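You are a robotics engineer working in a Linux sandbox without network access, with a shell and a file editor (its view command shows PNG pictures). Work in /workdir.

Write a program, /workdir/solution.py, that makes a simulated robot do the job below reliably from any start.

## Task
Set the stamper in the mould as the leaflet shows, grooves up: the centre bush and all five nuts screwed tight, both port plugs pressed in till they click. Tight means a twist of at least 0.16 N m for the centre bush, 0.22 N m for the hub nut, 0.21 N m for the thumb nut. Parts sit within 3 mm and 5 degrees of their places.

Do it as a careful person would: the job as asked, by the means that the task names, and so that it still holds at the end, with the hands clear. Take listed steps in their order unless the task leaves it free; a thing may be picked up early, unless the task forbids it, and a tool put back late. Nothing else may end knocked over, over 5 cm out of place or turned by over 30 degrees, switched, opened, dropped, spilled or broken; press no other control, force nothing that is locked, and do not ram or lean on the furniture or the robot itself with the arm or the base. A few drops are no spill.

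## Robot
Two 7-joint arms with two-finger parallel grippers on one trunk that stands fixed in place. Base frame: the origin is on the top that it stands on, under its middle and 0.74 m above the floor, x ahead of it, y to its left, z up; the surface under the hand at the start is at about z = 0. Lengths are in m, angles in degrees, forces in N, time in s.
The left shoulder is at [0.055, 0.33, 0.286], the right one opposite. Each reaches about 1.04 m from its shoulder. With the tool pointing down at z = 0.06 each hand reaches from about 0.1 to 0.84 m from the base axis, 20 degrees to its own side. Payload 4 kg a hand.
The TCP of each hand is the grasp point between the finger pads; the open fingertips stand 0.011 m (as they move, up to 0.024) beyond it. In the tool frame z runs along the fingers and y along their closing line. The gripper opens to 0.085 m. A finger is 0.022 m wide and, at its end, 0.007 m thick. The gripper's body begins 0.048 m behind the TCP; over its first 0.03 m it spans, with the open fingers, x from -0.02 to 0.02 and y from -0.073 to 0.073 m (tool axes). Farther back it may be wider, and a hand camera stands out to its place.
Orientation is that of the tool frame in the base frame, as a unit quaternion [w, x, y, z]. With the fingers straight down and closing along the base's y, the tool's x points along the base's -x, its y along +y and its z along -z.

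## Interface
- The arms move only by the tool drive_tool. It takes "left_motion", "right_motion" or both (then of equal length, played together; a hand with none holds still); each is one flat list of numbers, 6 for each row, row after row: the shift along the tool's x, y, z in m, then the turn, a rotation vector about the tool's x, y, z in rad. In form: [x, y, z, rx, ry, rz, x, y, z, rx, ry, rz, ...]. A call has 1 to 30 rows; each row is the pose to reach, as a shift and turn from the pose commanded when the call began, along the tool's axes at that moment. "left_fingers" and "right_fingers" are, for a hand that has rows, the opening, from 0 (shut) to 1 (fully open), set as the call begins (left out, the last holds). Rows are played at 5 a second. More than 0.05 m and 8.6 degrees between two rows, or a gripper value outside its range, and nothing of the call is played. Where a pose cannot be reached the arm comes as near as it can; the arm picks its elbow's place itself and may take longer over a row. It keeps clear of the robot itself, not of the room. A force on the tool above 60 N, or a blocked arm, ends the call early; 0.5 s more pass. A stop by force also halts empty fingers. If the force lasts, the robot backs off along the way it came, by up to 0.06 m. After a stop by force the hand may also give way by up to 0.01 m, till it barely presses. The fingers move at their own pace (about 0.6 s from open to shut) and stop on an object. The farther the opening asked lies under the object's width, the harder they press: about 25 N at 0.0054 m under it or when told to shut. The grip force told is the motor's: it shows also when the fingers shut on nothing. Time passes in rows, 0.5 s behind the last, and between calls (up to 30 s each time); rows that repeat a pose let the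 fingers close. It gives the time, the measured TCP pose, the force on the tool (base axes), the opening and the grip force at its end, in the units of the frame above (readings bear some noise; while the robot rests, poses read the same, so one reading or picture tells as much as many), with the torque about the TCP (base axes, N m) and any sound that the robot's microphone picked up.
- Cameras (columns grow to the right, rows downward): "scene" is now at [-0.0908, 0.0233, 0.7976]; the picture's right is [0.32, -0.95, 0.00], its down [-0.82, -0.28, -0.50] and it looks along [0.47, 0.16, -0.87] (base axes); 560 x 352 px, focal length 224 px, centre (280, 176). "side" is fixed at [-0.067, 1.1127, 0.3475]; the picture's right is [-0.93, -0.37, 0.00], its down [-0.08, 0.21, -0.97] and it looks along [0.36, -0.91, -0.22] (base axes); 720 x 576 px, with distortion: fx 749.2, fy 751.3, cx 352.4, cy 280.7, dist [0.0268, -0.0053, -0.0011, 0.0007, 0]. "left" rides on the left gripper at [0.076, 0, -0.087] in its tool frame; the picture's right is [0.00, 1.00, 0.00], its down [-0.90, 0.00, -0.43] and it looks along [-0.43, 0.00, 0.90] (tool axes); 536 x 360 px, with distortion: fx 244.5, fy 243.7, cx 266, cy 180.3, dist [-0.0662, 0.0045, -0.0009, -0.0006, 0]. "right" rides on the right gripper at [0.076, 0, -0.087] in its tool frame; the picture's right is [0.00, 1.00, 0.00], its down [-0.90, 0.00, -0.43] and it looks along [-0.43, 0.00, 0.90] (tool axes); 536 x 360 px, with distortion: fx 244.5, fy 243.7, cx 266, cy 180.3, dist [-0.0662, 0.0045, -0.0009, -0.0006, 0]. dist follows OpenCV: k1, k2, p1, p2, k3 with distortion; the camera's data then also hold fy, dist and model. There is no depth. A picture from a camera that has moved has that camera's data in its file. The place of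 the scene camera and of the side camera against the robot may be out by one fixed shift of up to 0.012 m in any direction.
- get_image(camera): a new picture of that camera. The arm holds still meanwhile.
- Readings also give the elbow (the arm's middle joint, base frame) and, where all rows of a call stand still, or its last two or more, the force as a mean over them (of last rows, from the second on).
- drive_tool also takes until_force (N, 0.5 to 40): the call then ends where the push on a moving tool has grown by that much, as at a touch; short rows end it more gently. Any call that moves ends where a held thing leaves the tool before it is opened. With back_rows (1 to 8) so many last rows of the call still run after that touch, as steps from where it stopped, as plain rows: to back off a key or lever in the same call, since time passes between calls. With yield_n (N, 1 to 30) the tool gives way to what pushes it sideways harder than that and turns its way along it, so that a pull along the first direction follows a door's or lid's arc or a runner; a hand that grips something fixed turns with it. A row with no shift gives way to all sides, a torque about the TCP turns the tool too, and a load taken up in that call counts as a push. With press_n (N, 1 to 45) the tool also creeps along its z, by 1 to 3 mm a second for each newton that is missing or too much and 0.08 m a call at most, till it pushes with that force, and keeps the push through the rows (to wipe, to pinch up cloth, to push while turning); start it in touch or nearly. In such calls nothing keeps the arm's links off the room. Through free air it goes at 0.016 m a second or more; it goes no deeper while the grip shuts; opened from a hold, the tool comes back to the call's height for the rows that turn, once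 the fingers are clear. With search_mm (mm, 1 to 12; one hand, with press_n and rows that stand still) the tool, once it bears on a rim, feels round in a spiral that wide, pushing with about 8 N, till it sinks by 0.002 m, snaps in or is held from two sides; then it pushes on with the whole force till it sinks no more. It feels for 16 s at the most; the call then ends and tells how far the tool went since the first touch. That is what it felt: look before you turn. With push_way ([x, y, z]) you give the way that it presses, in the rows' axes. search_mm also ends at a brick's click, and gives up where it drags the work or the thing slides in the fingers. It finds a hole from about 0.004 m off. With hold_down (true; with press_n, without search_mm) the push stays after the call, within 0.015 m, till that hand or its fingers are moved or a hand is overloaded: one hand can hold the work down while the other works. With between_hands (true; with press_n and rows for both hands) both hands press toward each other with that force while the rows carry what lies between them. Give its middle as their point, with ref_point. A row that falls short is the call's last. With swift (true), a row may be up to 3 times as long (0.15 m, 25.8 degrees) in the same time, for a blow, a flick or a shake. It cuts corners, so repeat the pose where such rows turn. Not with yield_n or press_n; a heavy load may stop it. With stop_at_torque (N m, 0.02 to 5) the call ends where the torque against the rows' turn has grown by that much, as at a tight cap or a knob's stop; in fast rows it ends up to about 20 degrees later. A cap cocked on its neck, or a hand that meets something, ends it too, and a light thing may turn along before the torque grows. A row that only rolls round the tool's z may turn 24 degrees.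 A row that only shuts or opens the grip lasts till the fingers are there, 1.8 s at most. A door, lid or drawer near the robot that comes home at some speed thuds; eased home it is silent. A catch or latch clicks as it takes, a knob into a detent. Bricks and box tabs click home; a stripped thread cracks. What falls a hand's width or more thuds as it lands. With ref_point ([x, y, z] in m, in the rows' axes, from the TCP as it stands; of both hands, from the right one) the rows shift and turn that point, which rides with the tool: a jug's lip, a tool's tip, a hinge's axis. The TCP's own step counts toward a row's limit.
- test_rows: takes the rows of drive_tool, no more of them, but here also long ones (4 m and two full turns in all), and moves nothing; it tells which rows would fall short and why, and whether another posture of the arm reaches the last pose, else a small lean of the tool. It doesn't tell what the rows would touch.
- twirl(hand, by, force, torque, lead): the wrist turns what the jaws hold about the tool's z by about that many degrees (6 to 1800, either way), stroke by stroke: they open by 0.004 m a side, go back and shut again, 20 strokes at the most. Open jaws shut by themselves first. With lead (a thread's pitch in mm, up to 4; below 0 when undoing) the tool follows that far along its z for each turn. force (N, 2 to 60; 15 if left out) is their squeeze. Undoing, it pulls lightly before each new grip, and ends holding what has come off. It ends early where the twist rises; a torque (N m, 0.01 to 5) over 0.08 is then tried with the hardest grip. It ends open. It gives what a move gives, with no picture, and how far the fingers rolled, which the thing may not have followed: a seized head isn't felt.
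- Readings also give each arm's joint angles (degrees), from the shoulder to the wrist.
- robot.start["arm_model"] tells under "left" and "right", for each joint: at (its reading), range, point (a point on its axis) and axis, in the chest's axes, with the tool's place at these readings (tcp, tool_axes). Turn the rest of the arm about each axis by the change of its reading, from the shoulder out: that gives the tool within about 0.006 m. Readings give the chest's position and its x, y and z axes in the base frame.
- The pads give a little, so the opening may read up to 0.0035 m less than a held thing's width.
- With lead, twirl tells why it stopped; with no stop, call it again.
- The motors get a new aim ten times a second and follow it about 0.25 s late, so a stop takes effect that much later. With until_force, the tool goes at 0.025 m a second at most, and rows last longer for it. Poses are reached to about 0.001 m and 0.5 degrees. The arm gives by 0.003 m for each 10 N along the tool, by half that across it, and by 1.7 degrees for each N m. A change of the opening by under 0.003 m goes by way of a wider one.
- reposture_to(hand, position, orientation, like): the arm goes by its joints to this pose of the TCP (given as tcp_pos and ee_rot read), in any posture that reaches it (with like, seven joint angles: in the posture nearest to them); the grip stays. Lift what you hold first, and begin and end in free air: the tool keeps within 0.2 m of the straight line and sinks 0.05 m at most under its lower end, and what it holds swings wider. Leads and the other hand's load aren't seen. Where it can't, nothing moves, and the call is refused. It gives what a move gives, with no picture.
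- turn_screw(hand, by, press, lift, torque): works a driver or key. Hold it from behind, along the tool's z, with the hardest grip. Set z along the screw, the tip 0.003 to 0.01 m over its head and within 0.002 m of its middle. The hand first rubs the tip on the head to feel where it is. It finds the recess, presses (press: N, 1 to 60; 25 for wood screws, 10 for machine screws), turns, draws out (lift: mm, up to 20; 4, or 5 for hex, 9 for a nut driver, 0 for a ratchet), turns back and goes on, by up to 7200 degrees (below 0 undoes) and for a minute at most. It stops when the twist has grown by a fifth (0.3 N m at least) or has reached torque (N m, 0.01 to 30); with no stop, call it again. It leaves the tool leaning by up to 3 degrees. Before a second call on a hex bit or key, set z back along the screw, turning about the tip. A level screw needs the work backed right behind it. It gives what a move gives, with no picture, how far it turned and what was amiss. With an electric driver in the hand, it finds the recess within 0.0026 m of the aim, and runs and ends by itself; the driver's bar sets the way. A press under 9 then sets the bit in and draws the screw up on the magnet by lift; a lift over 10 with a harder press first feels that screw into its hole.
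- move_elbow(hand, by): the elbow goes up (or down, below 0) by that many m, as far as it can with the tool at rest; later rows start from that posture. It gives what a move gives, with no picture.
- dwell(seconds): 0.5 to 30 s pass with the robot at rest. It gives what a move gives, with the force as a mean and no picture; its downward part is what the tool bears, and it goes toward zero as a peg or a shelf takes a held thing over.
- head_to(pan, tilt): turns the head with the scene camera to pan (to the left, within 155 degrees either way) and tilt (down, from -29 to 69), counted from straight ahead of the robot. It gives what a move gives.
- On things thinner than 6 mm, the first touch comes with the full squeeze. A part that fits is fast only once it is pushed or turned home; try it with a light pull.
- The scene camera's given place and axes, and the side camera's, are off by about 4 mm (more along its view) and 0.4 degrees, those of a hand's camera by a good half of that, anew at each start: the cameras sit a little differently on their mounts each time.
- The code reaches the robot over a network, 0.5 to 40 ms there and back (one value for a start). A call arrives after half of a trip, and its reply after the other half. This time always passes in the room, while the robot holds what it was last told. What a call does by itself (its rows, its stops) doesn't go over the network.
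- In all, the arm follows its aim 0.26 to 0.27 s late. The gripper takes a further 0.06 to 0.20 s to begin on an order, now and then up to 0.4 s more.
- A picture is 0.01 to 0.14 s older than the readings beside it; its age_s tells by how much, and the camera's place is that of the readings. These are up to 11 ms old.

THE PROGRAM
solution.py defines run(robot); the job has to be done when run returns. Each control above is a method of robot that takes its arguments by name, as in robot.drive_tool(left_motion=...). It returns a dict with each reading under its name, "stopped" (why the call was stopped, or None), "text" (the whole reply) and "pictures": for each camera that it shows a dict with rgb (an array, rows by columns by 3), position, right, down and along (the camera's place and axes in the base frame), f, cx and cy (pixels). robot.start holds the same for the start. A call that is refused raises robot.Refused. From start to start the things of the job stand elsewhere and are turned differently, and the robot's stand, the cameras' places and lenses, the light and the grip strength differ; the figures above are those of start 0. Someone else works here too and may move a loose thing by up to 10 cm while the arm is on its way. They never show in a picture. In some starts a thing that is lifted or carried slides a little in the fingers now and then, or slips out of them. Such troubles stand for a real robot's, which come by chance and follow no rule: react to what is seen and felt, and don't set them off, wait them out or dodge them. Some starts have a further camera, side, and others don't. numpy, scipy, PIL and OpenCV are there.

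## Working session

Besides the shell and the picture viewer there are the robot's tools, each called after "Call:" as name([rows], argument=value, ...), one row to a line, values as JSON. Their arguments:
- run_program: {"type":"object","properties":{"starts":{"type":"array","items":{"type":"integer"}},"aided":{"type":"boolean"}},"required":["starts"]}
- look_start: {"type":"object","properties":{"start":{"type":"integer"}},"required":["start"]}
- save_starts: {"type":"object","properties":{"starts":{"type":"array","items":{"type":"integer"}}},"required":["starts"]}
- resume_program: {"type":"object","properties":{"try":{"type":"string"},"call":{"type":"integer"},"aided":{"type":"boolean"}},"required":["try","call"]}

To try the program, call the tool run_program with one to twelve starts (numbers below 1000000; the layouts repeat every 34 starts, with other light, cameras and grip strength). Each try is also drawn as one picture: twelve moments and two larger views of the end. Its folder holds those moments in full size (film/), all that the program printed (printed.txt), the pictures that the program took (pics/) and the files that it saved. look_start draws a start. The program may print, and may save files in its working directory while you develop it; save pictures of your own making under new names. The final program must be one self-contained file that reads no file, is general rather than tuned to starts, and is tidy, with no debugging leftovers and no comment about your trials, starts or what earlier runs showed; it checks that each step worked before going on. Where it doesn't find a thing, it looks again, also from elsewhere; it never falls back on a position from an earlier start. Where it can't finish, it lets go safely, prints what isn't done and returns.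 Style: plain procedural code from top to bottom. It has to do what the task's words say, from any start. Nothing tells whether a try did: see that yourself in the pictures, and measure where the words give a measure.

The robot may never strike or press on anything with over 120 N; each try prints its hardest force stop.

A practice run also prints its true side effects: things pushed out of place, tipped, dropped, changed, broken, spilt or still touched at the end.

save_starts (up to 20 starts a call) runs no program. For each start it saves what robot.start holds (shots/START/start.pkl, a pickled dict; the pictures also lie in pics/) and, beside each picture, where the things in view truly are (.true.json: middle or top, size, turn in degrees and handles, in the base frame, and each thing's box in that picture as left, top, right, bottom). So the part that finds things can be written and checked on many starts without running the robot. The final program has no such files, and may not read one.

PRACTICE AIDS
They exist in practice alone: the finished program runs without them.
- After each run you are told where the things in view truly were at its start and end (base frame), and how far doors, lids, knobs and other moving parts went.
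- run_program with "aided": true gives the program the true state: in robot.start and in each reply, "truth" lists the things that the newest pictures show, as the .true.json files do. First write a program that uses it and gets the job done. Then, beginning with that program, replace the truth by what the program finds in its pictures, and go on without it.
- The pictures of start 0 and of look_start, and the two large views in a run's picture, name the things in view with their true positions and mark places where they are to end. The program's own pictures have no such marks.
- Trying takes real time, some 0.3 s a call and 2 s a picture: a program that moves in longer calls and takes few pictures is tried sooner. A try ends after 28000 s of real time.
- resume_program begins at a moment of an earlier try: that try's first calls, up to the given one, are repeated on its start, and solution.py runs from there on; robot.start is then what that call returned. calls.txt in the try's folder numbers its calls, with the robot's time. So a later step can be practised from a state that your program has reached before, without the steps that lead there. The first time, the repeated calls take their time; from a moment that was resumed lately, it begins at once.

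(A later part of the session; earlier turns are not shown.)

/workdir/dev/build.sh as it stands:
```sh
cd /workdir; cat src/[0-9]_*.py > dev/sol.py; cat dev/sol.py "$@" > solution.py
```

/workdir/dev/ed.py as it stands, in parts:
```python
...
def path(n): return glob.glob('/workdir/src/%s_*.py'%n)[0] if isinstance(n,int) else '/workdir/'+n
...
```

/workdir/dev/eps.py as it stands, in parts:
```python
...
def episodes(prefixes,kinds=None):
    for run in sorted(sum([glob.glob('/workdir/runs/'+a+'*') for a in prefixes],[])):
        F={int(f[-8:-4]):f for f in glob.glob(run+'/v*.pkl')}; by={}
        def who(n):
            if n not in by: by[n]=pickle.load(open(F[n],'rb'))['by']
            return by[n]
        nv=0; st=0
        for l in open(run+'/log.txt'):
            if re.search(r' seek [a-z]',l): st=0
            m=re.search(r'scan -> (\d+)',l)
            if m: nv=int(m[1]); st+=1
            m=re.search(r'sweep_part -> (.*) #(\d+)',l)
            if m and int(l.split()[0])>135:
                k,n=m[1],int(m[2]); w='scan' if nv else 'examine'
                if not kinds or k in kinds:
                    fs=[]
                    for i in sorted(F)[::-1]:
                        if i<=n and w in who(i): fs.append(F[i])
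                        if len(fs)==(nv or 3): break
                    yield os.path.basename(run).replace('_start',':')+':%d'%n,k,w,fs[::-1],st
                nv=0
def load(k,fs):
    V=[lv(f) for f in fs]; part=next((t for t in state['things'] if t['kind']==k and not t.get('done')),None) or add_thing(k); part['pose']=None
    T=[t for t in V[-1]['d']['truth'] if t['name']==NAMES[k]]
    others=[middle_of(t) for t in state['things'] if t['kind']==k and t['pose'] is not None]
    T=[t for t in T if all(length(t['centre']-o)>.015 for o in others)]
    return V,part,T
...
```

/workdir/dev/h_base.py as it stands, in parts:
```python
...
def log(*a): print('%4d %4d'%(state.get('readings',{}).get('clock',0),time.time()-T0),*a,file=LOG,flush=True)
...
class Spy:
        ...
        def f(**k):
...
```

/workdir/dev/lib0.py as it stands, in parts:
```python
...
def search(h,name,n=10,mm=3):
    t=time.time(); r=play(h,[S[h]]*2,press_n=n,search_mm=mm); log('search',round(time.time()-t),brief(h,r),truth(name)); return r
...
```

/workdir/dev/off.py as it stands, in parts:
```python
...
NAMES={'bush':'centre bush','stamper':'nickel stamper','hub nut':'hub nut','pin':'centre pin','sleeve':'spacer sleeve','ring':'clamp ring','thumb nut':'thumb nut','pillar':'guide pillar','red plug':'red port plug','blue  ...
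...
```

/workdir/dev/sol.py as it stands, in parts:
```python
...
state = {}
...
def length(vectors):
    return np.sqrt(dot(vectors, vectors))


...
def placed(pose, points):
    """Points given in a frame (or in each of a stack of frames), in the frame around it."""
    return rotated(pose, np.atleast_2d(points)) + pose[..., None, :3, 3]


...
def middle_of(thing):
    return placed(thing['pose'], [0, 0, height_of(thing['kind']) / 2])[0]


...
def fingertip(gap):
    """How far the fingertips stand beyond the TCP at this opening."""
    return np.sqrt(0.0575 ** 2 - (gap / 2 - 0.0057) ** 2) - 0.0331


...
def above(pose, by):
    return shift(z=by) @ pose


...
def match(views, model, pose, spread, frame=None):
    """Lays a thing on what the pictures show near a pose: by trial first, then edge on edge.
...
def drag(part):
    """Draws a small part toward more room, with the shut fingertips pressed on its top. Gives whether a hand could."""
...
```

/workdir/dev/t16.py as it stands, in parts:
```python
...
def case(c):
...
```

Call:
run_program(starts=[68,69,70,71,72,73,74,75,76,77], aided=true)

```text
start 68: the program ran to its end; ended at 1437 s after 849 calls; force stops 0; side effects: none; picture: runs/026_start68/film.png
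truly, at the start (base frame, m): guide pillar middle [0.235, 0.635, 0.053], turned 78.0 degrees; guide pillar middle [0.222, 0.576, 0.053], turned 78.0 degrees; nickel stamper middle [0.434, 0.537, 0.051], turned 85.0 degrees; centre pin middle [0.209, 0.518, 0.042], turned 78.0 degrees; clamp ring middle [0.446, -0.091, 0.031], turned -90.0 degrees; spacer sleeve middle [0.175, 0.597, 0.042], turned 78.0 degrees; spacer sleeve middle [0.164, 0.548, 0.042], turned 78.0 degrees; spacer sleeve middle [0.153, 0.499, 0.042], turned 78.0 degrees; spacer sleeve middle [0.143, 0.45, 0.042], turned 78.0 degrees; centre bush middle [0.189, 0.428, 0.053], turned 146.0 degrees; hub nut middle [0.296, -0.082, 0.033], turned -120.0 degrees; thumb nut middle [0.241, -0.005, 0.034], turned 91.0 degrees; thumb nut middle [0.241, -0.055, 0.034], turned 91.0 degrees; thumb nut middle [0.242, -0.105, 0.034], turned 91.0 degrees; thumb nut middle [0.242, -0.155, 0.034], turned 91.0 degrees; red port plug middle [0.326, -0.236, 0.028], turned 31.0 degrees
truly, at the end (base frame, m): guide pillar middle [0.444, 0.365, 0.055], turned 61.0 degrees; guide pillar middle [0.444, 0.095, 0.055], turned -68.0 degrees; nickel stamper middle [0.359, 0.23, 0.065], turned 8.0 degrees; centre pin middle [0.359, 0.23, 0.066], turned 169.0 degrees; clamp ring middle [0.36, 0.23, 0.065], turned -90.0 degrees; spacer sleeve middle [0.277, 0.312, 0.044], turned 12.0 degrees; spacer sleeve middle [0.441, 0.148, 0.044], turned -16.0 degrees; spacer sleeve middle [0.278, 0.148, 0.044], turned 53.0 degrees; spacer sleeve middle [0.441, 0.313, 0.044], turned 18.0 degrees; centre bush middle [0.359, 0.23, 0.055], turned 40.0 degrees; hub nut middle [0.359, 0.23, 0.078], turned -99.0 degrees; thumb nut middle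 [0.441, 0.312, 0.087], turned 157.0 degrees; thumb nut middle [0.277, 0.148, 0.087], turned 123.0 degrees; thumb nut middle [0.441, 0.148, 0.087], turned 142.0 degrees; thumb nut middle [0.277, 0.312, 0.087], turned -166.0 degrees; red port plug middle [0.314, 0.365, 0.031], turned -93.0 degrees
The stamper is set.

start 69: the program ran to its end; ended at 1233 s after 622 calls; force stops 0; side effects: none; picture: runs/026_start69/film.png
truly, at the start (base frame, m): guide pillar middle [0.259, 0.482, 0.053], turned 81.0 degrees; guide pillar middle [0.249, 0.423, 0.053], turned 81.0 degrees; nickel stamper middle [0.421, 0.343, 0.051], turned 87.0 degrees; centre pin middle [0.239, 0.364, 0.042], turned 81.0 degrees; clamp ring middle [0.433, -0.243, 0.031], turned -90.0 degrees; spacer sleeve middle [0.201, 0.441, 0.042], turned 81.0 degrees; spacer sleeve middle [0.193, 0.391, 0.042], turned 81.0 degrees; spacer sleeve middle [0.185, 0.342, 0.042], turned 81.0 degrees; spacer sleeve middle [0.177, 0.293, 0.042], turned 81.0 degrees; centre bush middle [0.236, 0.283, 0.053], turned -11.0 degrees; hub nut middle [0.233, -0.234, 0.033], turned 85.0 degrees; thumb nut middle [0.186, -0.18, 0.034], turned 85.0 degrees; thumb nut middle [0.181, -0.23, 0.034], turned 85.0 degrees; thumb nut middle [0.177, -0.279, 0.034], turned 85.0 degrees; thumb nut middle [0.173, -0.329, 0.034], turned 85.0 degrees; red port plug middle [0.414, -0.421, 0.017], turned -57.0 degrees
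truly, at the end (base frame, m): guide pillar middle [0.259, 0.485, 0.053], turned 81.0 degrees; guide pillar middle [0.249, 0.425, 0.053], turned 81.0 degrees; nickel stamper middle [0.359, 0.029, 0.065], turned 65.0 degrees; centre pin middle [0.359, 0.03, 0.066], turned 43.0 degrees; clamp ring middle [0.433, -0.243, 0.031], turned -90.0 degrees; spacer sleeve middle [0.202, 0.443, 0.042], turned 81.0 degrees; spacer sleeve middle [0.194, 0.393, 0.042], turned 81.0 degrees; spacer sleeve middle [0.186, 0.344, 0.042], turned 81.0 degrees; spacer sleeve middle [0.421, 0.121, 0.045], turned 130.0 degrees; centre bush middle [0.359, 0.03, 0.055], turned -45.0 degrees; hub nut middle [0.359, 0.03, 0.078], turned 72.0 degrees; thumb nut middle [0.186, -0.18, 0.034], turned 85.0 degrees; thumb nut middle [0.181, -0.23, 0.034], turned 85.0 degrees; thumb nut middle [0.177, -0.279, 0.034], turned 85.0 degrees; thumb nut middle [0.173, -0.329, 0.034], turned 85.0 degrees; red port plug middle [0.414, -0.421, 0.017], turned -57.0 degrees
Stopped: the sleeve is nowhere within sight and reach.
Not done: sleeve, sleeve, sleeve, sleeve, ring, thumb nut, thumb nut, thumb nut, thumb nut, pillar, pillar, red plug, blue plug.

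start 70: the program ran to its end; ended at 1779 s after 1070 calls; force stops 0; side effects: none; picture: runs/026_start70/film.png
truly, at the start (base frame, m): guide pillar middle [0.202, 0.264, 0.053], turned 112.0 degrees; guide pillar middle [0.224, 0.208, 0.053], turned 112.0 degrees; nickel stamper middle [0.484, 0.18, 0.051], turned 86.0 degrees; centre pin middle [0.246, 0.152, 0.042], turned 112.0 degrees; clamp ring middle [0.476, -0.513, 0.031], turned -89.0 degrees; spacer sleeve middle [0.173, 0.199, 0.042], turned 112.0 degrees; spacer sleeve middle [0.192, 0.152, 0.042], turned 112.0 degrees; spacer sleeve middle [0.21, 0.106, 0.042], turned 112.0 degrees; spacer sleeve middle [0.229, 0.059, 0.042], turned 112.0 degrees; centre bush middle [0.273, 0.088, 0.053], turned 112.0 degrees; hub nut middle [0.292, -0.436, 0.033], turned 91.0 degrees; thumb nut middle [0.239, -0.387, 0.034], turned 91.0 degrees; thumb nut middle [0.24, -0.437, 0.034], turned 91.0 degrees; thumb nut middle [0.241, -0.487, 0.034], turned 91.0 degrees; thumb nut middle [0.242, -0.537, 0.034], turned 91.0 degrees; red port plug middle [0.414, -0.345, 0.017], turned -42.0 degrees
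truly, at the end (base frame, m): guide pillar middle [0.444, -0.035, 0.055], turned -4.0 degrees; guide pillar middle [0.445, -0.305, 0.055], turned -124.0 degrees; nickel stamper middle [0.36, -0.17, 0.065], turned 67.0 degrees; centre pin middle [0.359, -0.17, 0.066], turned 22.0 degrees; clamp ring middle [0.36, -0.169, 0.065], turned 0.0 degrees; spacer sleeve middle [0.277, -0.087, 0.044], turned 61.0 degrees; spacer sleeve middle [0.442, -0.252, 0.044], turned -4.0 degrees; spacer sleeve middle [0.277, -0.251, 0.044], turned 56.0 degrees; spacer sleeve middle [0.442, -0.088, 0.044], turned 82.0 degrees; centre bush middle [0.359, -0.17, 0.055], turned 61.0 degrees; hub nut middle [0.359, -0.17, 0.078], turned 92.0 degrees; thumb nut middle [0.441, -0.088, 0.087], turned 42.0 degrees; thumb nut middle [0.277, -0.252, 0.087], turned -133.0 degrees; thumb nut middle [0.441, -0.252, 0.087], turned -122.0 degrees; thumb nut middle [0.277, -0.088, 0.087], turned 176.0 degrees; red port plug middle [0.314, -0.035, 0.031], turned -38.0 degrees
The stamper is set.

start 71: the program ran to its end; ended at 2169 s after 1191 calls; force stops 0; side effects: none; picture: runs/026_start71/film.png
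truly, at the start (base frame, m): guide pillar middle [0.302, 0.169, 0.053], turned 90.0 degrees; guide pillar middle [0.302, 0.109, 0.053], turned 90.0 degrees; nickel stamper middle [0.45, 0.049, 0.051], turned 91.0 degrees; centre pin middle [0.302, 0.049, 0.042], turned 90.0 degrees; clamp ring middle [0.424, -0.607, 0.031], turned -81.0 degrees; spacer sleeve middle [0.252, 0.119, 0.042], turned 90.0 degrees; spacer sleeve middle [0.252, 0.069, 0.042], turned 90.0 degrees; spacer sleeve middle [0.252, 0.019, 0.042], turned 90.0 degrees; spacer sleeve middle [0.251, -0.031, 0.042], turned 90.0 degrees; centre bush middle [0.303, -0.021, 0.053], turned 90.0 degrees; hub nut middle [0.212, -0.561, 0.033], turned 104.0 degrees; thumb nut middle [0.149, -0.525, 0.034], turned 104.0 degrees; thumb nut middle [0.162, -0.574, 0.034], turned 104.0 degrees; thumb nut middle [0.174, -0.622, 0.034], turned 104.0 degrees; thumb nut middle [0.186, -0.671, 0.034], turned 104.0 degrees; red port plug middle [0.121, -0.715, 0.011], turned -88.0 degrees
truly, at the end (base frame, m): guide pillar middle [0.34, 0.022, 0.011], turned 0.0 degrees; guide pillar middle [0.444, -0.405, 0.055], turned 176.0 degrees; nickel stamper middle [0.359, -0.269, 0.065], turned 59.0 degrees; centre pin middle [0.359, -0.27, 0.066], turned -83.0 degrees; clamp ring middle [0.359, -0.27, 0.065], turned -90.0 degrees; spacer sleeve middle [0.278, -0.188, 0.044], turned 39.0 degrees; spacer sleeve middle [0.442, -0.352, 0.044], turned -16.0 degrees; spacer sleeve middle [0.278, -0.352, 0.044], turned 50.0 degrees; spacer sleeve middle [0.442, -0.188, 0.044], turned 53.0 degrees; centre bush middle [0.359, -0.27, 0.055], turned -145.0 degrees; hub nut middle [0.359, -0.27, 0.078], turned 147.0 degrees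; thumb nut middle [0.441, -0.188, 0.087], turned -177.0 degrees; thumb nut middle [0.277, -0.352, 0.079], turned 137.0 degrees; thumb nut middle [0.441, -0.352, 0.087], turned 68.0 degrees; thumb nut middle [0.277, -0.188, 0.087], turned -156.0 degrees; red port plug middle [0.314, -0.135, 0.031], turned -62.0 degrees
The stamper is set.

start 72: the program ran to its end; ended at 803 s after 421 calls; force stops 0; side effects: none; picture: runs/026_start72/film.png
truly, at the start (base frame, m): guide pillar middle [0.185, 0.176, 0.053], turned 104.0 degrees; guide pillar middle [0.199, 0.118, 0.053], turned 104.0 degrees; nickel stamper middle [0.421, 0.042, 0.051], turned 76.0 degrees; centre pin middle [0.214, 0.06, 0.042], turned 104.0 degrees; clamp ring middle [0.441, -0.616, 0.031], turned -90.0 degrees; spacer sleeve middle [0.148, 0.115, 0.042], turned 104.0 degrees; spacer sleeve middle [0.161, 0.067, 0.042], turned 104.0 degrees; spacer sleeve middle [0.173, 0.018, 0.042], turned 104.0 degrees; spacer sleeve middle [0.185, -0.03, 0.042], turned 104.0 degrees; centre bush middle [0.233, 0.01, 0.053], turned 85.0 degrees; hub nut middle [0.272, -0.605, 0.033], turned 120.0 degrees; thumb nut middle [0.207, -0.496, 0.034], turned 95.0 degrees; thumb nut middle [0.211, -0.546, 0.034], turned 95.0 degrees; thumb nut middle [0.216, -0.596, 0.034], turned 95.0 degrees; thumb nut middle [0.22, -0.646, 0.034], turned 95.0 degrees; red port plug middle [0.195, -0.307, 0.017], turned 13.0 degrees
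truly, at the end (base frame, m): guide pillar middle [0.185, 0.176, 0.053], turned 104.0 degrees; guide pillar middle [0.199, 0.118, 0.053], turned 104.0 degrees; nickel stamper middle [0.358, -0.27, 0.065], turned 15.0 degrees; centre pin middle [0.359, -0.27, 0.066], turned -139.0 degrees; clamp ring middle [0.441, -0.616, 0.031], turned -90.0 degrees; spacer sleeve middle [0.148, 0.115, 0.042], turned 104.0 degrees; spacer sleeve middle [0.202, 0.05, 0.042], turned 115.0 degrees; spacer sleeve middle [0.276, -0.352, 0.044], turned 30.0 degrees; spacer sleeve middle [0.441, -0.189, 0.044], turned 125.0 degrees; centre bush middle [0.359, -0.27, 0.055], turned 95.0 degrees; hub nut middle [0.359, -0.27, 0.078], turned 133.0 degrees; thumb nut middle [0.207, -0.496, 0.034], turned 95.0 degrees; thumb nut middle [0.211, -0.546, 0.034], turned 95.0 degrees; thumb nut middle [0.216, -0.596, 0.034], turned 95.0 degrees; thumb nut middle [0.22, -0.646, 0.034], turned 95.0 degrees; red port plug middle [0.195, -0.307, 0.017], turned 13.0 degrees
Stopped: row 1 steps farther than a row can; nothing moved.
Not done: sleeve, sleeve, ring, thumb nut, thumb nut, thumb nut, thumb nut, pillar, pillar, red plug, blue plug.

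start 73: the program ran to its end; ended at 1288 s after 706 calls; force stops 0; side effects: none; picture: runs/026_start73/film.png
truly, at the start (base frame, m): guide pillar middle [0.28, 0.5, 0.053], turned 82.0 degrees; guide pillar middle [0.272, 0.44, 0.053], turned 82.0 degrees; nickel stamper middle [0.471, 0.432, 0.051], turned 93.0 degrees; centre pin middle [0.264, 0.381, 0.042], turned 82.0 degrees; clamp ring middle [0.448, -0.21, 0.031], turned -87.0 degrees; spacer sleeve middle [0.224, 0.457, 0.042], turned 82.0 degrees; spacer sleeve middle [0.217, 0.408, 0.042], turned 82.0 degrees; spacer sleeve middle [0.21, 0.358, 0.042], turned 82.0 degrees; spacer sleeve middle [0.203, 0.308, 0.042], turned 82.0 degrees; centre bush middle [0.256, 0.311, 0.053], turned 82.0 degrees; hub nut middle [0.241, -0.361, 0.033], turned 58.0 degrees; thumb nut middle [0.232, -0.151, 0.034], turned 93.0 degrees; thumb nut middle [0.235, -0.201, 0.034], turned 93.0 degrees; thumb nut middle [0.237, -0.251, 0.034], turned 93.0 degrees; thumb nut middle [0.24, -0.3, 0.034], turned 93.0 degrees; red port plug middle [0.189, -0.154, 0.017], turned -129.0 degrees
truly, at the end (base frame, m): guide pillar middle [0.28, 0.5, 0.053], turned 82.0 degrees; guide pillar middle [0.272, 0.44, 0.053], turned 82.0 degrees; nickel stamper middle [0.359, 0.081, 0.065], turned 41.0 degrees; centre pin middle [0.264, 0.381, 0.042], turned 82.0 degrees; clamp ring middle [0.448, -0.21, 0.031], turned -87.0 degrees; spacer sleeve middle [0.224, 0.457, 0.042], turned 82.0 degrees; spacer sleeve middle [0.217, 0.408, 0.042], turned 82.0 degrees; spacer sleeve middle [0.21, 0.358, 0.042], turned 82.0 degrees; spacer sleeve middle [0.203, 0.308, 0.042], turned 82.0 degrees; centre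 bush middle [0.359, 0.08, 0.055], turned 154.0 degrees; hub nut middle [0.322, -0.166, 0.02], turned 81.0 degrees; thumb nut middle [0.232, -0.151, 0.034], turned 93.0 degrees; thumb nut middle [0.235, -0.201, 0.034], turned 93.0 degrees; thumb nut middle [0.237, -0.251, 0.034], turned 93.0 degrees; thumb nut middle [0.24, -0.3, 0.034], turned 93.0 degrees; red port plug middle [0.189, -0.154, 0.017], turned -129.0 degrees
Stopped: the hub nut is nowhere within sight and reach.
Not done: hub nut, pin, sleeve, sleeve, sleeve, sleeve, ring, thumb nut, thumb nut, thumb nut, thumb nut, pillar, pillar, red plug, blue plug.

start 74: the program ran to its end; ended at 2168 s after 1322 calls; force stops 0; side effects: none; picture: runs/026_start74/film.png
truly, at the start (base frame, m): guide pillar middle [0.245, 0.617, 0.053], turned 76.0 degrees; guide pillar middle [0.231, 0.558, 0.053], turned 76.0 degrees; nickel stamper middle [0.446, 0.587, 0.051], turned 100.0 degrees; centre pin middle [0.217, 0.5, 0.042], turned 76.0 degrees; clamp ring middle [0.406, -0.068, 0.031], turned -94.0 degrees; spacer sleeve middle [0.185, 0.58, 0.042], turned 76.0 degrees; spacer sleeve middle [0.173, 0.531, 0.042], turned 76.0 degrees; spacer sleeve middle [0.162, 0.483, 0.042], turned 76.0 degrees; spacer sleeve middle [0.15, 0.434, 0.042], turned 76.0 degrees; centre bush middle [0.203, 0.432, 0.053], turned 76.0 degrees; hub nut middle [0.179, -0.021, 0.033], turned 99.0 degrees; thumb nut middle [0.12, 0.021, 0.034], turned 99.0 degrees; thumb nut middle [0.127, -0.029, 0.034], turned 99.0 degrees; thumb nut middle [0.135, -0.078, 0.034], turned 99.0 degrees; thumb nut middle [0.142, -0.128, 0.034], turned 99.0 degrees; red port plug middle [0.141, -0.254, 0.017], turned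 139.0 degrees
truly, at the end (base frame, m): guide pillar middle [0.444, 0.365, 0.055], turned -14.0 degrees; guide pillar middle [0.444, 0.094, 0.055], turned -23.0 degrees; nickel stamper middle [0.359, 0.23, 0.065], turned 48.0 degrees; centre pin middle [0.359, 0.23, 0.066], turned -157.0 degrees; clamp ring middle [0.359, 0.23, 0.065], turned -90.0 degrees; spacer sleeve middle [0.278, 0.312, 0.044], turned -18.0 degrees; spacer sleeve middle [0.441, 0.148, 0.044], turned -4.0 degrees; spacer sleeve middle [0.277, 0.148, 0.044], turned -108.0 degrees; spacer sleeve middle [0.441, 0.312, 0.044], turned 98.0 degrees; centre bush middle [0.359, 0.23, 0.055], turned 163.0 degrees; hub nut middle [0.359, 0.23, 0.078], turned 118.0 degrees; thumb nut middle [0.441, 0.312, 0.087], turned 156.0 degrees; thumb nut middle [0.277, 0.148, 0.087], turned 118.0 degrees; thumb nut middle [0.441, 0.148, 0.087], turned 132.0 degrees; thumb nut middle [0.277, 0.312, 0.087], turned -79.0 degrees; red port plug middle [0.314, 0.365, 0.031], turned -11.0 degrees
The stamper is set.

start 75: the program ran to its end; ended at 1745 s after 1059 calls; force stops 0; side effects: none; picture: runs/026_start75/film.png
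truly, at the start (base frame, m): guide pillar middle [0.277, 0.639, 0.053], turned 86.0 degrees; guide pillar middle [0.272, 0.579, 0.053], turned 86.0 degrees; nickel stamper middle [0.429, 0.514, 0.051], turned 91.0 degrees; centre pin middle [0.267, 0.519, 0.042], turned 86.0 degrees; clamp ring middle [0.37, -0.042, 0.031], turned -95.0 degrees; spacer sleeve middle [0.223, 0.593, 0.042], turned 86.0 degrees; spacer sleeve middle [0.219, 0.543, 0.042], turned 86.0 degrees; spacer sleeve middle [0.215, 0.493, 0.042], turned 86.0 degrees; spacer sleeve middle [0.211, 0.443, 0.042], turned 86.0 degrees; centre bush middle [0.264, 0.449, 0.053], turned 86.0 degrees; hub nut middle [0.184, -0.009, 0.033], turned 93.0 degrees; thumb nut middle [0.13, 0.038, 0.034], turned 93.0 degrees; thumb nut middle [0.132, -0.012, 0.034], turned 93.0 degrees; thumb nut middle [0.135, -0.062, 0.034], turned 93.0 degrees; thumb nut middle [0.138, -0.112, 0.034], turned 93.0 degrees; red port plug middle [0.18, 0.108, 0.017], turned -151.0 degrees
truly, at the end (base frame, m): guide pillar middle [0.444, 0.365, 0.055], turned 60.0 degrees; guide pillar middle [0.444, 0.095, 0.055], turned -54.0 degrees; nickel stamper middle [0.36, 0.23, 0.065], turned 56.0 degrees; centre pin middle [0.359, 0.23, 0.066], turned -173.0 degrees; clamp ring middle [0.36, 0.23, 0.065], turned -90.0 degrees; spacer sleeve middle [0.277, 0.312, 0.044], turned 39.0 degrees; spacer sleeve middle [0.441, 0.148, 0.044], turned 5.0 degrees; spacer sleeve middle [0.278, 0.148, 0.044], turned 56.0 degrees; spacer sleeve middle [0.442, 0.312, 0.044], turned 45.0 degrees; centre bush middle [0.359, 0.23, 0.055], turned 16.0 degrees; hub nut middle [0.359, 0.23, 0.078], turned 117.0 degrees; thumb nut middle [0.441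, 0.312, 0.087], turned 153.0 degrees; thumb nut middle [0.277, 0.148, 0.087], turned 43.0 degrees; thumb nut middle [0.441, 0.148, 0.087], turned -59.0 degrees; thumb nut middle [0.277, 0.312, 0.087], turned 144.0 degrees; red port plug middle [0.314, 0.365, 0.031], turned 168.0 degrees
The stamper is set.

start 76: the program ran to its end; ended at 2028 s after 1209 calls; force stops 0; side effects: none; picture: runs/026_start76/film.png
truly, at the start (base frame, m): guide pillar middle [0.251, 0.406, 0.053], turned 89.0 degrees; guide pillar middle [0.25, 0.346, 0.053], turned 89.0 degrees; nickel stamper middle [0.404, 0.204, 0.051], turned 87.0 degrees; centre pin middle [0.248, 0.286, 0.042], turned 89.0 degrees; clamp ring middle [0.435, -0.418, 0.031], turned -83.0 degrees; spacer sleeve middle [0.2, 0.357, 0.042], turned 89.0 degrees; spacer sleeve middle [0.199, 0.307, 0.042], turned 89.0 degrees; spacer sleeve middle [0.197, 0.257, 0.042], turned 89.0 degrees; spacer sleeve middle [0.196, 0.207, 0.042], turned 89.0 degrees; centre bush middle [0.256, 0.237, 0.053], turned 164.0 degrees; hub nut middle [0.238, -0.358, 0.033], turned 91.0 degrees; thumb nut middle [0.186, -0.308, 0.034], turned 91.0 degrees; thumb nut middle [0.186, -0.358, 0.034], turned 91.0 degrees; thumb nut middle [0.187, -0.408, 0.034], turned 91.0 degrees; thumb nut middle [0.188, -0.458, 0.034], turned 91.0 degrees; red port plug middle [0.235, -0.567, 0.017], turned 172.0 degrees
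truly, at the end (base frame, m): guide pillar middle [0.394, 0.065, 0.055], turned -173.0 degrees; guide pillar middle [0.395, -0.205, 0.055], turned -91.0 degrees; nickel stamper middle [0.31, -0.07, 0.065], turned 65.0 degrees; centre pin middle [0.309, -0.07, 0.066], turned 81.0 degrees; clamp ring middle [0.309, -0.069, 0.065], turned 0.0 degrees; spacer sleeve middle [0.227, 0.012, 0.044], turned 88.0 degrees; spacer sleeve middle [0.391, -0.152, 0.044], turned -41.0 degrees; spacer sleeve middle [0.227, -0.152, 0.044], turned 108.0 degrees; spacer sleeve middle [0.391, 0.012, 0.044], turned 27.0 degrees; centre bush middle [0.309, -0.07, 0.055], turned 112.0 degrees; hub nut middle [0.309, -0.07, 0.078], turned 68.0 degrees; thumb nut middle [0.391, 0.012, 0.087], turned 111.0 degrees; thumb nut middle [0.227, -0.152, 0.087], turned -8.0 degrees; thumb nut middle [0.391, -0.152, 0.087], turned 38.0 degrees; thumb nut middle [0.227, 0.012, 0.087], turned 47.0 degrees; red port plug middle [0.264, 0.065, 0.031], turned -12.0 degrees
The stamper is set.

start 77: the program ran to its end; ended at 1924 s after 1143 calls; force stops 0; side effects: none; picture: runs/026_start77/film.png
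truly, at the start (base frame, m): guide pillar middle [0.183, 0.636, 0.053], turned 97.0 degrees; guide pillar middle [0.191, 0.577, 0.053], turned 97.0 degrees; nickel stamper middle [0.375, 0.582, 0.051], turned 98.0 degrees; centre pin middle [0.198, 0.517, 0.042], turned 97.0 degrees; clamp ring middle [0.433, -0.091, 0.031], turned -97.0 degrees; spacer sleeve middle [0.14, 0.58, 0.042], turned 97.0 degrees; spacer sleeve middle [0.146, 0.531, 0.042], turned 97.0 degrees; spacer sleeve middle [0.152, 0.481, 0.042], turned 97.0 degrees; spacer sleeve middle [0.159, 0.431, 0.042], turned 97.0 degrees; centre bush middle [0.209, 0.448, 0.053], turned 97.0 degrees; hub nut middle [0.169, 0.043, 0.033], turned 108.0 degrees; thumb nut middle [0.104, 0.074, 0.034], turned 108.0 degrees; thumb nut middle [0.12, 0.026, 0.034], turned 108.0 degrees; thumb nut middle [0.135, -0.021, 0.034], turned 108.0 degrees; thumb nut middle [0.151, -0.069, 0.034], turned 108.0 degrees; red port plug middle [0.144, -0.18, 0.017], turned -92.0 degrees
truly, at the end (base frame, m): guide pillar middle [0.444, 0.365, 0.055], turned -4.0 degrees; guide pillar middle [0.444, 0.095, 0.055], turned 9.0 degrees; nickel stamper middle [0.359, 0.231, 0.065], turned -9.0 degrees; centre pin middle [0.359, 0.23, 0.066], turned 36.0 degrees; clamp ring middle [0.359, 0.23, 0.065], turned 0.0 degrees; spacer sleeve middle [0.277, 0.313, 0.044], turned 36.0 degrees; spacer sleeve middle [0.441, 0.148, 0.044], turned -88.0 degrees; spacer sleeve middle [0.277, 0.149, 0.044], turned 78.0 degrees; spacer sleeve middle [0.441, 0.312, 0.044], turned 127.0 degrees; centre bush middle [0.359, 0.23, 0.055], turned 33.0 degrees; hub nut middle [0.359, 0.23, 0.078], turned 28.0 degrees; thumb nut middle [0.441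, 0.312, 0.087], turned 175.0 degrees; thumb nut middle [0.277, 0.148, 0.087], turned -162.0 degrees; thumb nut middle [0.441, 0.148, 0.087], turned 47.0 degrees; thumb nut middle [0.277, 0.312, 0.087], turned 158.0 degrees; red port plug middle [0.314, 0.365, 0.031], turned -109.0 degrees
The stamper is set.
```

```bash
cd /workdir; sh dev/build.sh; dev/F 026 5; dev/T 026_start72 770 810 log 220 20; dev/T 026_start72 780 810 rd 200 20
```

```text
69 sleeve (82, 82) r-8>z28 p1.00 m.96 held DROP put g.18e23
857: no(#434 0.50) scan no(#467 0.56) scan no(#511 0.39) scan scan no(#611 0.23) no(#620 0.41) FAILED the sleeve is nowhere within sight and reach

71 pillar (85, 135) r-0>z10 p.80 m.50 held DROP noput
1107: scan [#555 0.75 342,26,11 t90/90 e1] dragT
1151: [#570 0.78 346,21,12 t91/90 e1] dragT
1176: [#585 0.80 346,21,12 t91/90 e1] uncF
1188: no(#594 0.56) scan no(#619 0.55) scan scan scan no(#774 0.35) no(#790 0.23) FAILED the pillar is nowhere within sight and reach
72 sleeve (82, -82) r0>z28 p.99 m.97 held SLIP DROP REFUSED drive_tool row 1 steps farther than a row can; nothing moved

73 hub nut (0, 0) l-0>z76 p.96 m.92 held DROP noput
428: scan scan no(#284 0.55) scan scan no(#431 0.54) no(#443 0.26) [#458 0.35 360,82,62 t7/123 e254] dragF R4>z76 p.60e257 MISS
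849: no(#477 0.39) scan scan scan no(#632 0.51) scan no(#682 0.31) no(#691 0.41) no(#704 0.29) FAILED the hub nut is nowhere within sight and reach

75 thumb nut (82, -82) l0>z79 p1.01 m.87 held SLIP DROP noput
937: scan scan [#579 0.93 273,-2,8 t179/180 e1] dragT
1033: [#597 0.94 271,-19,8 t179/180 e1] r-50>z14 p.86 MISS
1064: [#619 0.93 289,-58,8 t179/180 e1] r-45>z14 p.98 m.75 held m.79 put
1108: [#650 0.86 484,-170,14 t90/90 e1] r40>z79 p.81 MISS
1137: no(#669 0.51) scan [#695 0.88 526,-137,14 t90/90 e1] r-40>z14 p.85 m.79 held m.88e3 m.82e4 put
1207: [#724 0.89 458,-47,14 t91/90 e2] r-36>z79 p.82 m.87 held m.87 put g1.00
87 drops
 771 953 measure_grip #398 1.02 c=[244.6 -60.7 45.5] tilt 0/0 err=[-1.4 0.3 0.5] d=[0.4 -0. -0.1] 0.3deg
 771 953 pick_up -> True p=[244.6 -59.3 68.1] F=[-0.4 0.3 0.1] M=[2. -1. -3.] gap=18.0 g=26.7
 774 957 measure_grip #401 0.99 c=[275.1 -352.5 110.6] tilt 0/0 err=[-0.9 -0.5 0.6] d=[0.1 -0. -0.2] 0.0deg
 776 965 ! #403 stopped in (right hand): TOUCH
 781 965 let_go foot=28.7 p=[276.6 -351.2 66.5] F=[1.4 -0.1 0.8] M=[1. -4. 0.] gap=18.0 g=26.9
 784 966 put -> True
 784 967 glance #406 0.73 c=[275.2 -352.2 43.7] tilt 1/0 err=[-0.8 -0.2 -0.3] 
 784 967 ===== sleeve (82,-82)
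 787 969 reach_for -> right [75.9 0.1 -25.9 0. -0. ] cramped=False span=18 to [439.5 -352.5 28. ]
 787 970 pick_up #409 0.99 c=[159.6 66.5 41.5] tilt 0/0 err=[-1.4 -0.5 -0.5] 
 793 975 measure_grip #413 0.97 c=[160. 65.7 71.6] tilt 1/0 err=[-1. -0.3 -0.4] d=[0. -0. -0.2] 0.6deg
 793 975 pick_up -> True p=[160.1 66.3 91. ] F=[-0.1 0.2 -1.3] M=[0. -1. -2.] gap=17.6 g=26.6
 793 977 ! #415 stopped in (right hand): the held thing left the tool =M
 795 978 DROP sleeve [350.5 -63.2 73.8]
 795 978 REFUSED drive_tool row 1 steps farther than a row can; nothing moved
 795 978 let_go foot=73.8 p=[351. -63.1 108.7] F=[-0.5 1.2 -0.2] M=[-5. -8. 2.] gap=0.0 g=22.1
 803 982 {'get_image': (109,71),'test_rows': (90,42),'drive_tool': (208,305),'reposture_to': (9,13),'twirl': (4,151)}
403 781.6 drive_ r lower<put p [277.6,-351.4,66.6] F [1.4,-0.1,0.8] M [0.01,-0.04,0.0] gap 18.0 J [14,23,17,140,-5,24,37] stopped in (right hand): TOUCH
404 782.8 drive_ r set_fingers<let_go p [277.6,-351.4,66.5] F [0.2,-0.2,1.0] M [0.0,-0.01,0.02] gap 28.8 J [14,23,17,140,-5,24,37] 
405 784.1 drive_ r glide<rise p [275.8,-351.9,111.9] F [-0.2,-0.4,-0.1] M [0.01,-0.04,0.0] gap 28.8 J [17,14,20,138,0,36,33] 
408 787.7 drive_ r travel<reach_for p [162.0,69.8,106.8] F [-0.5,0.6,-1.0] M [-0.02,0.01,0.02] gap 28.8 J [78,29,4,110,-3,41,-23] 
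410 790.7 drive_ r lower<pick_up p [161.4,66.4,61.2] F [-0.1,0.9,-0.1] M [-0.05,0.01,-0.03] gap 28.8 J [78,34,3,112,-3,34,-23] 
411 791.9 drive_ r set_fingers<pick_up p [161.3,66.2,61.1] F [0.0,-0.5,-0.3] M [-0.02,0.05,-0.03] gap 17.6 J [78,34,3,112,-3,33,-23] 
412 793.6 drive_ r glide<rise p [161.1,66.1,91.1] F [-0.1,0.2,-1.3] M [0.0,-0.01,-0.02] gap 17.6 J [78,31,3,111,-3,38,-23] 
415 795.7 drive_ r travel<go_to_best p [352.0,-63.3,108.8] F [-0.5,1.2,-0.2] M [-0.05,-0.08,0.02] gap 0.0 J [52,28,14,113,-10,41,-17] stopped in (right hand): the held 
417 796.6 drive_ r set_fingers<let_go p [351.2,-61.4,108.6] F [-0.2,-0.6,-0.4] M [0.01,0.01,0.05] gap 28.7 J [52,28,13,113,-10,41,-16] 
418 798.0 drive_ r glide<rise p [351.0,-62.7,154.8] F [-0.2,-0.5,0.1] M [0.01,-0.02,0.01] gap 28.7 J [53,23,14,110,-7,48,-18] 
420 803.1 drive_ r park<withdraw p [-9.1,-744.7,248.9] F [0.8,0.2,0.1] M [0.01,0.02,-0.03] gap 28.7 J [-56,27,64,97,-26,72,26] 
```

```bash
cd /workdir/dev; cat ev.py pv.py; ./T 026_start71 1125 1190 log 200 30
```

```text
# usage: ev.py run:start:n ... : crops of an episode's views around the truth (t) or best match (b)
from eps import *
o=dict(a.split('=') for a in sys.argv[1:] if '=' in a); want=[a for a in sys.argv[1:] if '=' not in a]; ims=[]
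for name,k,w,fs,st in episodes({'%s_start%s'%tuple(a.split(':')[:2]) for a in want}):
    if name not in want: continue
    V,part,T=load(k,fs); c=aim(V) if w=='examine' else part['last seen']; r=.04 if w=='examine' else (.13,.28,1.3,1.3)[st-1]
    R=sweep_part(V,part,c,r) if o.get('d','1')=='1' else []
    p=np.array(min(T,key=lambda x:length(x['centre']-c))['centre']) if o.get('at','t')=='t' else middle_of(dict(kind=k,pose=R[0][0]))
    for v in showing(V,scenery(),p[None])[:3]: ims.append(draw(v,[(k,P) for P,s in R[:1]],float(o.get('s',2)),(project(v,p[None])[0],int(o.get('r',75))),False))
tile(ims,int(o.get('n',6)))
# usage: pv.py run:start:n0:n1:x,y,z ... : best crops around a point among views n0..n1
from off import *
o=dict(a.split('=') for a in sys.argv[1:] if '=' in a); ims=[]
for a in sys.argv[1:]:
    if '=' in a: continue
    r,s,n0,n1,p=a.split(':'); p=np.array(p.split(','),float)*MM
    V=[lv(f) for f in sorted(glob.glob(f'/workdir/runs/{r}_start{s}/v*.pkl')) if int(n0)<=int(f[-8:-4])<=int(n1)]
    V=sorted([v for v in V if sample(v['free'],project(v,p[None]))[0]],key=lambda v:length(v['pose'][:3,3]-p))
    for v in (V*3)[:int(o.get('k',3))]: ims.append(draw(v,[],float(o.get('s',1.4)),(project(v,p[None])[0],int(o.get('r',75))),False))
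tile(ims,int(o.get('n',6)))
1138 1253 sweep_part -> pillar #555 c=[342. 25.7 11. ] tilt 90/90 err=[1. 0.7 0. ] 0.75/90/0 0.75/90/0 0.74/90/0 0.74/90/0 0.57/90/87
1138 1253 examine -> True c=[342. 25.7 11. ] tilt 90/90 err=[1. 0.7 0. ]
1138 1253 seek -> True
1138 1254 drag c=[342. 25.7 11. ] tilt 90/90 err=[1. 0.7 0. ]
1143 1259 ! #558 stopped in (right hand): TOUCH
1149 1263 before rise p=[373.6 -8.6 36.4] F=[0.4 0.2 0.6] M=[-1. 2. -2.] gap=0.0 g=21.0
1151 1264 drag -> True
1151 1264 seek pillar
1163 1277 sweep_part -> pillar #570 c=[346. 20.7 11.6] tilt 91/90 err=[1. 0.7 0.6] 0.78/91/0 0.78/91/0 0.78/91/0 0.71/89/1 0.70/87/0
1163 1277 examine -> True c=[346. 20.7 11.6] tilt 91/90 err=[1. 0.7 0.6]
1163 1277 seek -> True
1163 1277 drag c=[346. 20.7 11.6] tilt 91/90 err=[1. 0.7 0.6]
1168 1283 ! #573 stopped in (right hand): TOUCH
1175 1286 before rise p=[380.3 -14.4 31.8] F=[0.4 0.1 -0.1] M=[0. 2. 0.] gap=0.0 g=21.2
1176 1287 drag -> True
1176 1287 seek pillar
1188 1300 sweep_part -> pillar #585 c=[346.1 20.8 11.6] tilt 91/90 err=[1.1 0.8 0.6] 0.80/91/0 0.80/91/0 0.79/91/0 0.62/90/87 0.61/90/87
1188 1300 examine -> True c=[346.1 20.8 11.6] tilt 91/90 err=[1.1 0.8 0.6]
1188 1300 seek -> True
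1188 1300 uncover -> False
1188 1300 seek pillar
```

```bash
cd /workdir/dev; python3 pv.py 026:71:560:590:345,20,11 026:69:425:470:421,121,45 026:73:200:450:322,-166,20 026:73:450:704:322,-166,20; grep -E "^(55[7-9]|56[0-1]|57[2-6]) " ../runs/026_start71/rd.txt | cut -c1-170
```

```text
557 1143.7 drive_ r travel<go_to_best p [343.3, 17.5, 77.9] F [0.6, -0.1, 0.4] M [0.02, 0.01, 0.0] gap 0.0 J [42, 44, 7, 92, -27, 63, -35] 
558 1146.6 drive_ r lower<drag p [343.5, 18.1, 47.5] F [0.0, -0.5, -0.1] M [-0.01, 0.01, -0.01] gap 0.0 J [42, 48, 6, 92, -28, 59, -33] stopped in row 11 (right hand): TO
559 1149.9 drive_ r glide<drag p [373.4, -9.1, 36.6] F [0.4, 0.2, 0.6] M [-0.01, 0.02, -0.02] gap 0.0 J [38, 49, 7, 91, -26, 60, -30] 
561 1151.3 drive_ r glide<rise p [374.5, -9.1, 77.6] F [-0.6, -0.7, 0.2] M [0.01, -0.04, 0.0] gap 0.0 J [38, 45, 8, 90, -25, 65, -32] 
572 1168.8 drive_ r travel<go_to_best p [349.7, 11.3, 77.7] F [-0.2, -0.5, -0.2] M [0.03, 0.01, 0.02] gap 0.0 J [41, 44, 7, 92, -26, 63, -35] 
573 1171.9 drive_ r lower<drag p [350.0, 11.4, 47.1] F [0.2, -0.8, -0.5] M [0.03, -0.02, 0.03] gap 0.0 J [41, 48, 6, 92, -27, 59, -33] stopped in row 12 (right hand): TOU
574 1175.2 drive_ r glide<drag p [380.1, -14.9, 32.0] F [0.4, 0.1, -0.1] M [0.0, 0.02, 0.0] gap 0.0 J [37, 50, 7, 90, -26, 60, -29] 
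576 1176.6 drive_ r glide<rise p [379.9, -15.7, 71.4] F [-0.1, -0.1, 0.0] M [0.0, -0.03, -0.03] gap 0.0 J [37, 46, 7, 90, -25, 64, -31] 
```

View /tmp/m.png

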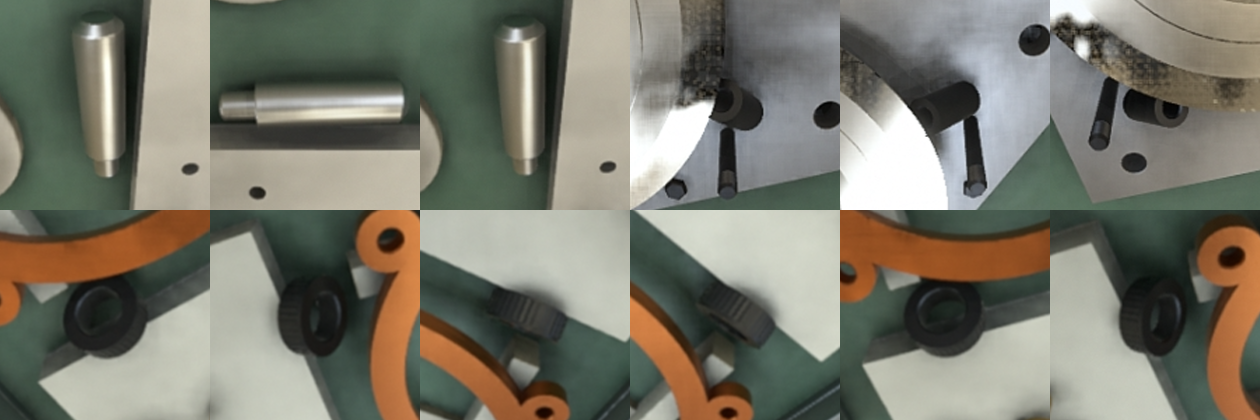

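```bash
cd /workdir/dev; cat > t19.py <<'E'
from off import *
import re,os
for run in sorted(sum([glob.glob('/workdir/runs/'+a+'*') for a in sys.argv[1:]],[])):
    L=open(run+'/log.txt').read().split('\n'); R=open(run+'/rd.txt').read().split('\n'); fs=sorted(glob.glob(run+'/v*.pkl'))
    for i,l in enumerate(R):
        if 'glide<drag' in l:
            P=lambda l:np.array(eval(re.search(r' p (\[.*?\])',l)[1])); a,b=P(R[i-1]),P(l); n=int(l.split()[0]); t=float(l.split()[1])
            d0=pickle.load(open([f for f in fs if int(f[-8:-4])<n][-1],'rb')); k=d0['tag']
            c=[np.array(re.search(r'c=\[(.*?)\]',x)[1].split(),float) for x in L if re.match(r' *\d+ +\d+ drag c=',x) and int(x.split()[0])<=t][-1]
            def tr(d): return min([x for x in d['truth'] if x['name']==NAMES[k]],key=lambda x:length(np.array(x['centre'])*1000-c),default=None)
            t0,t1=tr(d0),tr(pickle.load(open([f for f in fs if int(f[-8:-4])>n][0],'rb')))
            if not t0 or not t1: continue
            js=glob.glob(run+'/pics/*.json')
            print(os.path.basename(run).replace('_start',':'),n,k,'t',t0['tilt'],'tcp-c',(a-c).round(),'stroke',(b-a).round(),'moved',((np.array(t1['centre'])-t0['centre'])*1000).round(),re.search(r'F \[.*?\]',l)[0])
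E
python3 t19.py 024 026; ls ../runs/026_start71/pics | sed -n '1,4p'; cat > t17.py <<'E'
from t16 import *
part=case('026:71:570:pillar'); drag(part); P=above(state['right']['pose'],-.03); print(state['stroke'],P[:3,:3].T,(placed(P,[0,0,fingertip(0)])[0]-middle_of(part))*1000)
E
python3 t17.py
```

```text
024:35 342 pin t 90 tcp-c [ 2.  1. 28.] stroke [  9. -40.  -4.] moved [ 13. -22.   0.] F [-0.9, 0.5, 3.1]
024:37 1172 pillar t 90 tcp-c [ -2. -10.  34.] stroke [-19.  19.  -1.] moved [-9.  9.  0.] F [-0.7, -0.6, 3.0]
024:38 273 pin t 90 tcp-c [-1. -4. 31.] stroke [14. 13.  0.] moved [7. 5. 0.] F [-1.1, 1.2, 4.4]
024:38 530 pin t 90 tcp-c [-5.  4. 31.] stroke [ 16. -23.   0.] moved [  8. -18.   0.] F [1.5, 0.9, 3.6]
024:38 1065 red plug t 90 tcp-c [26.  2. 34.] stroke [-48.  25.  -8.] moved [-18.   2.   0.] F [-1.1, -0.4, -0.3]
024:38 1086 red plug t 90 tcp-c [15. 10. 37.] stroke [-48. -16. -20.] moved [ 4. -5.  0.] F [-0.5, -0.6, 0.0]
024:38 1104 red plug t 90 tcp-c [23.  4. 34.] stroke [-48. -22.   1.] moved [-28.  -5.   0.] F [-0.3, 0.4, 0.2]
024:42 217 pin t 90 tcp-c [ 30. -18.  29.] stroke [-18. -21.  -1.] moved [-9. -8.  0.] F [0.6, -0.4, 3.0]
024:42 851 pillar t 90 tcp-c [-8.  2. 35.] stroke [-20.  38.  -8.] moved [-4.  4.  0.] F [0.2, 0.0, 0.1]
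024:42 869 pillar t 90 tcp-c [-10.   5.  35.] stroke [-40.  33.  -1.] moved [-32.  24.   0.] F [1.2, -0.4, 4.6]
024:42 943 pillar t 90 tcp-c [-10. -41.  32.] stroke [ 28. -24.  -9.] moved [11. -1.  0.] F [-0.7, 0.5, 0.0]
024:48 710 sleeve t 0 tcp-c [-2.  1. 39.] stroke [  0. -34.  -2.] moved [  1. -13.  -8.] F [0.1, -0.7, 0.6]
024:48 1059 pillar t 90 tcp-c [-15.  23.  33.] stroke [27.  5.  1.] moved [11.  2.  0.] F [-0.6, 1.9, 3.9]
024:48 1074 pillar t 90 tcp-c [-9.  7. 34.] stroke [25.  1.  0.] moved [21.  0.  0.] F [0.3, 1.6, 3.2]
024:65 340 pin t 90 tcp-c [-9. 18. 26.] stroke [-41.  11.  -0.] moved [-35.  11.   0.] F [0.7, -0.5, 2.8]
024:65 559 sleeve t 0 tcp-c [-2.  0. 39.] stroke [-23. -39.   0.] moved [-19. -36.   0.] F [-0.7, 1.4, 3.5]
024:65 816 thumb nut t 90 tcp-c [ 7. -1. 38.] stroke [ 51.   2. -13.] moved [12. -1. -5.] F [0.2, -0.2, -0.3]
024:65 831 thumb nut t 180 tcp-c [-1. -4. 34.] stroke [42. -1. -1.] moved [20.  1.  0.] F [1.6, -0.9, 1.8]
024:66 485 sleeve t 90 tcp-c [-21. -10.  29.] stroke [-38. -20. -18.] moved [0. 0. 0.] F [0.2, 0.8, -0.4]
026:70 646 thumb nut t 90 tcp-c [ 4. -2. 37.] stroke [-36. -40. -18.] moved [ -9. -19.  -5.] F [-0.4, 0.1, -0.1]
026:71 559 pillar t 90 tcp-c [ 2. -8. 36.] stroke [ 30. -27. -11.] moved [ 4. -5.  0.] F [0.4, 0.2, 0.6]
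026:71 574 pillar t 90 tcp-c [ 4. -9. 36.] stroke [ 30. -26. -15.] moved [0. 0. 0.] F [0.4, 0.1, -0.1]
026:74 421 pin t 90 tcp-c [-25.  32.  28.] stroke [11. 32. -6.] moved [ 2. 10.  0.] F [-1.1, -1.7, 3.1]
026:74 636 sleeve t 90 tcp-c [-8.  5. 34.] stroke [22. 20. -7.] moved [6. 3. 0.] F [0.0, 0.0, 1.4]
026:75 586 thumb nut t 180 tcp-c [-0. -0. 32.] stroke [ -7. -28.   0.] moved [ -3. -17.   0.] F [-0.2, 1.4, 5.0]
000_left.json
000_left.png
000_right.json
000_right.png
026:71:570 0.79 [1.  0.7 0.6] tilt 91/90
[ 0.03 -0.03  0.  ] [[-0.17 -0.98  0.  ]
 [-0.98  0.17  0.  ]
 [-0.    0.   -1.  ]] [-358.96 -764.36  184.3 ]
```

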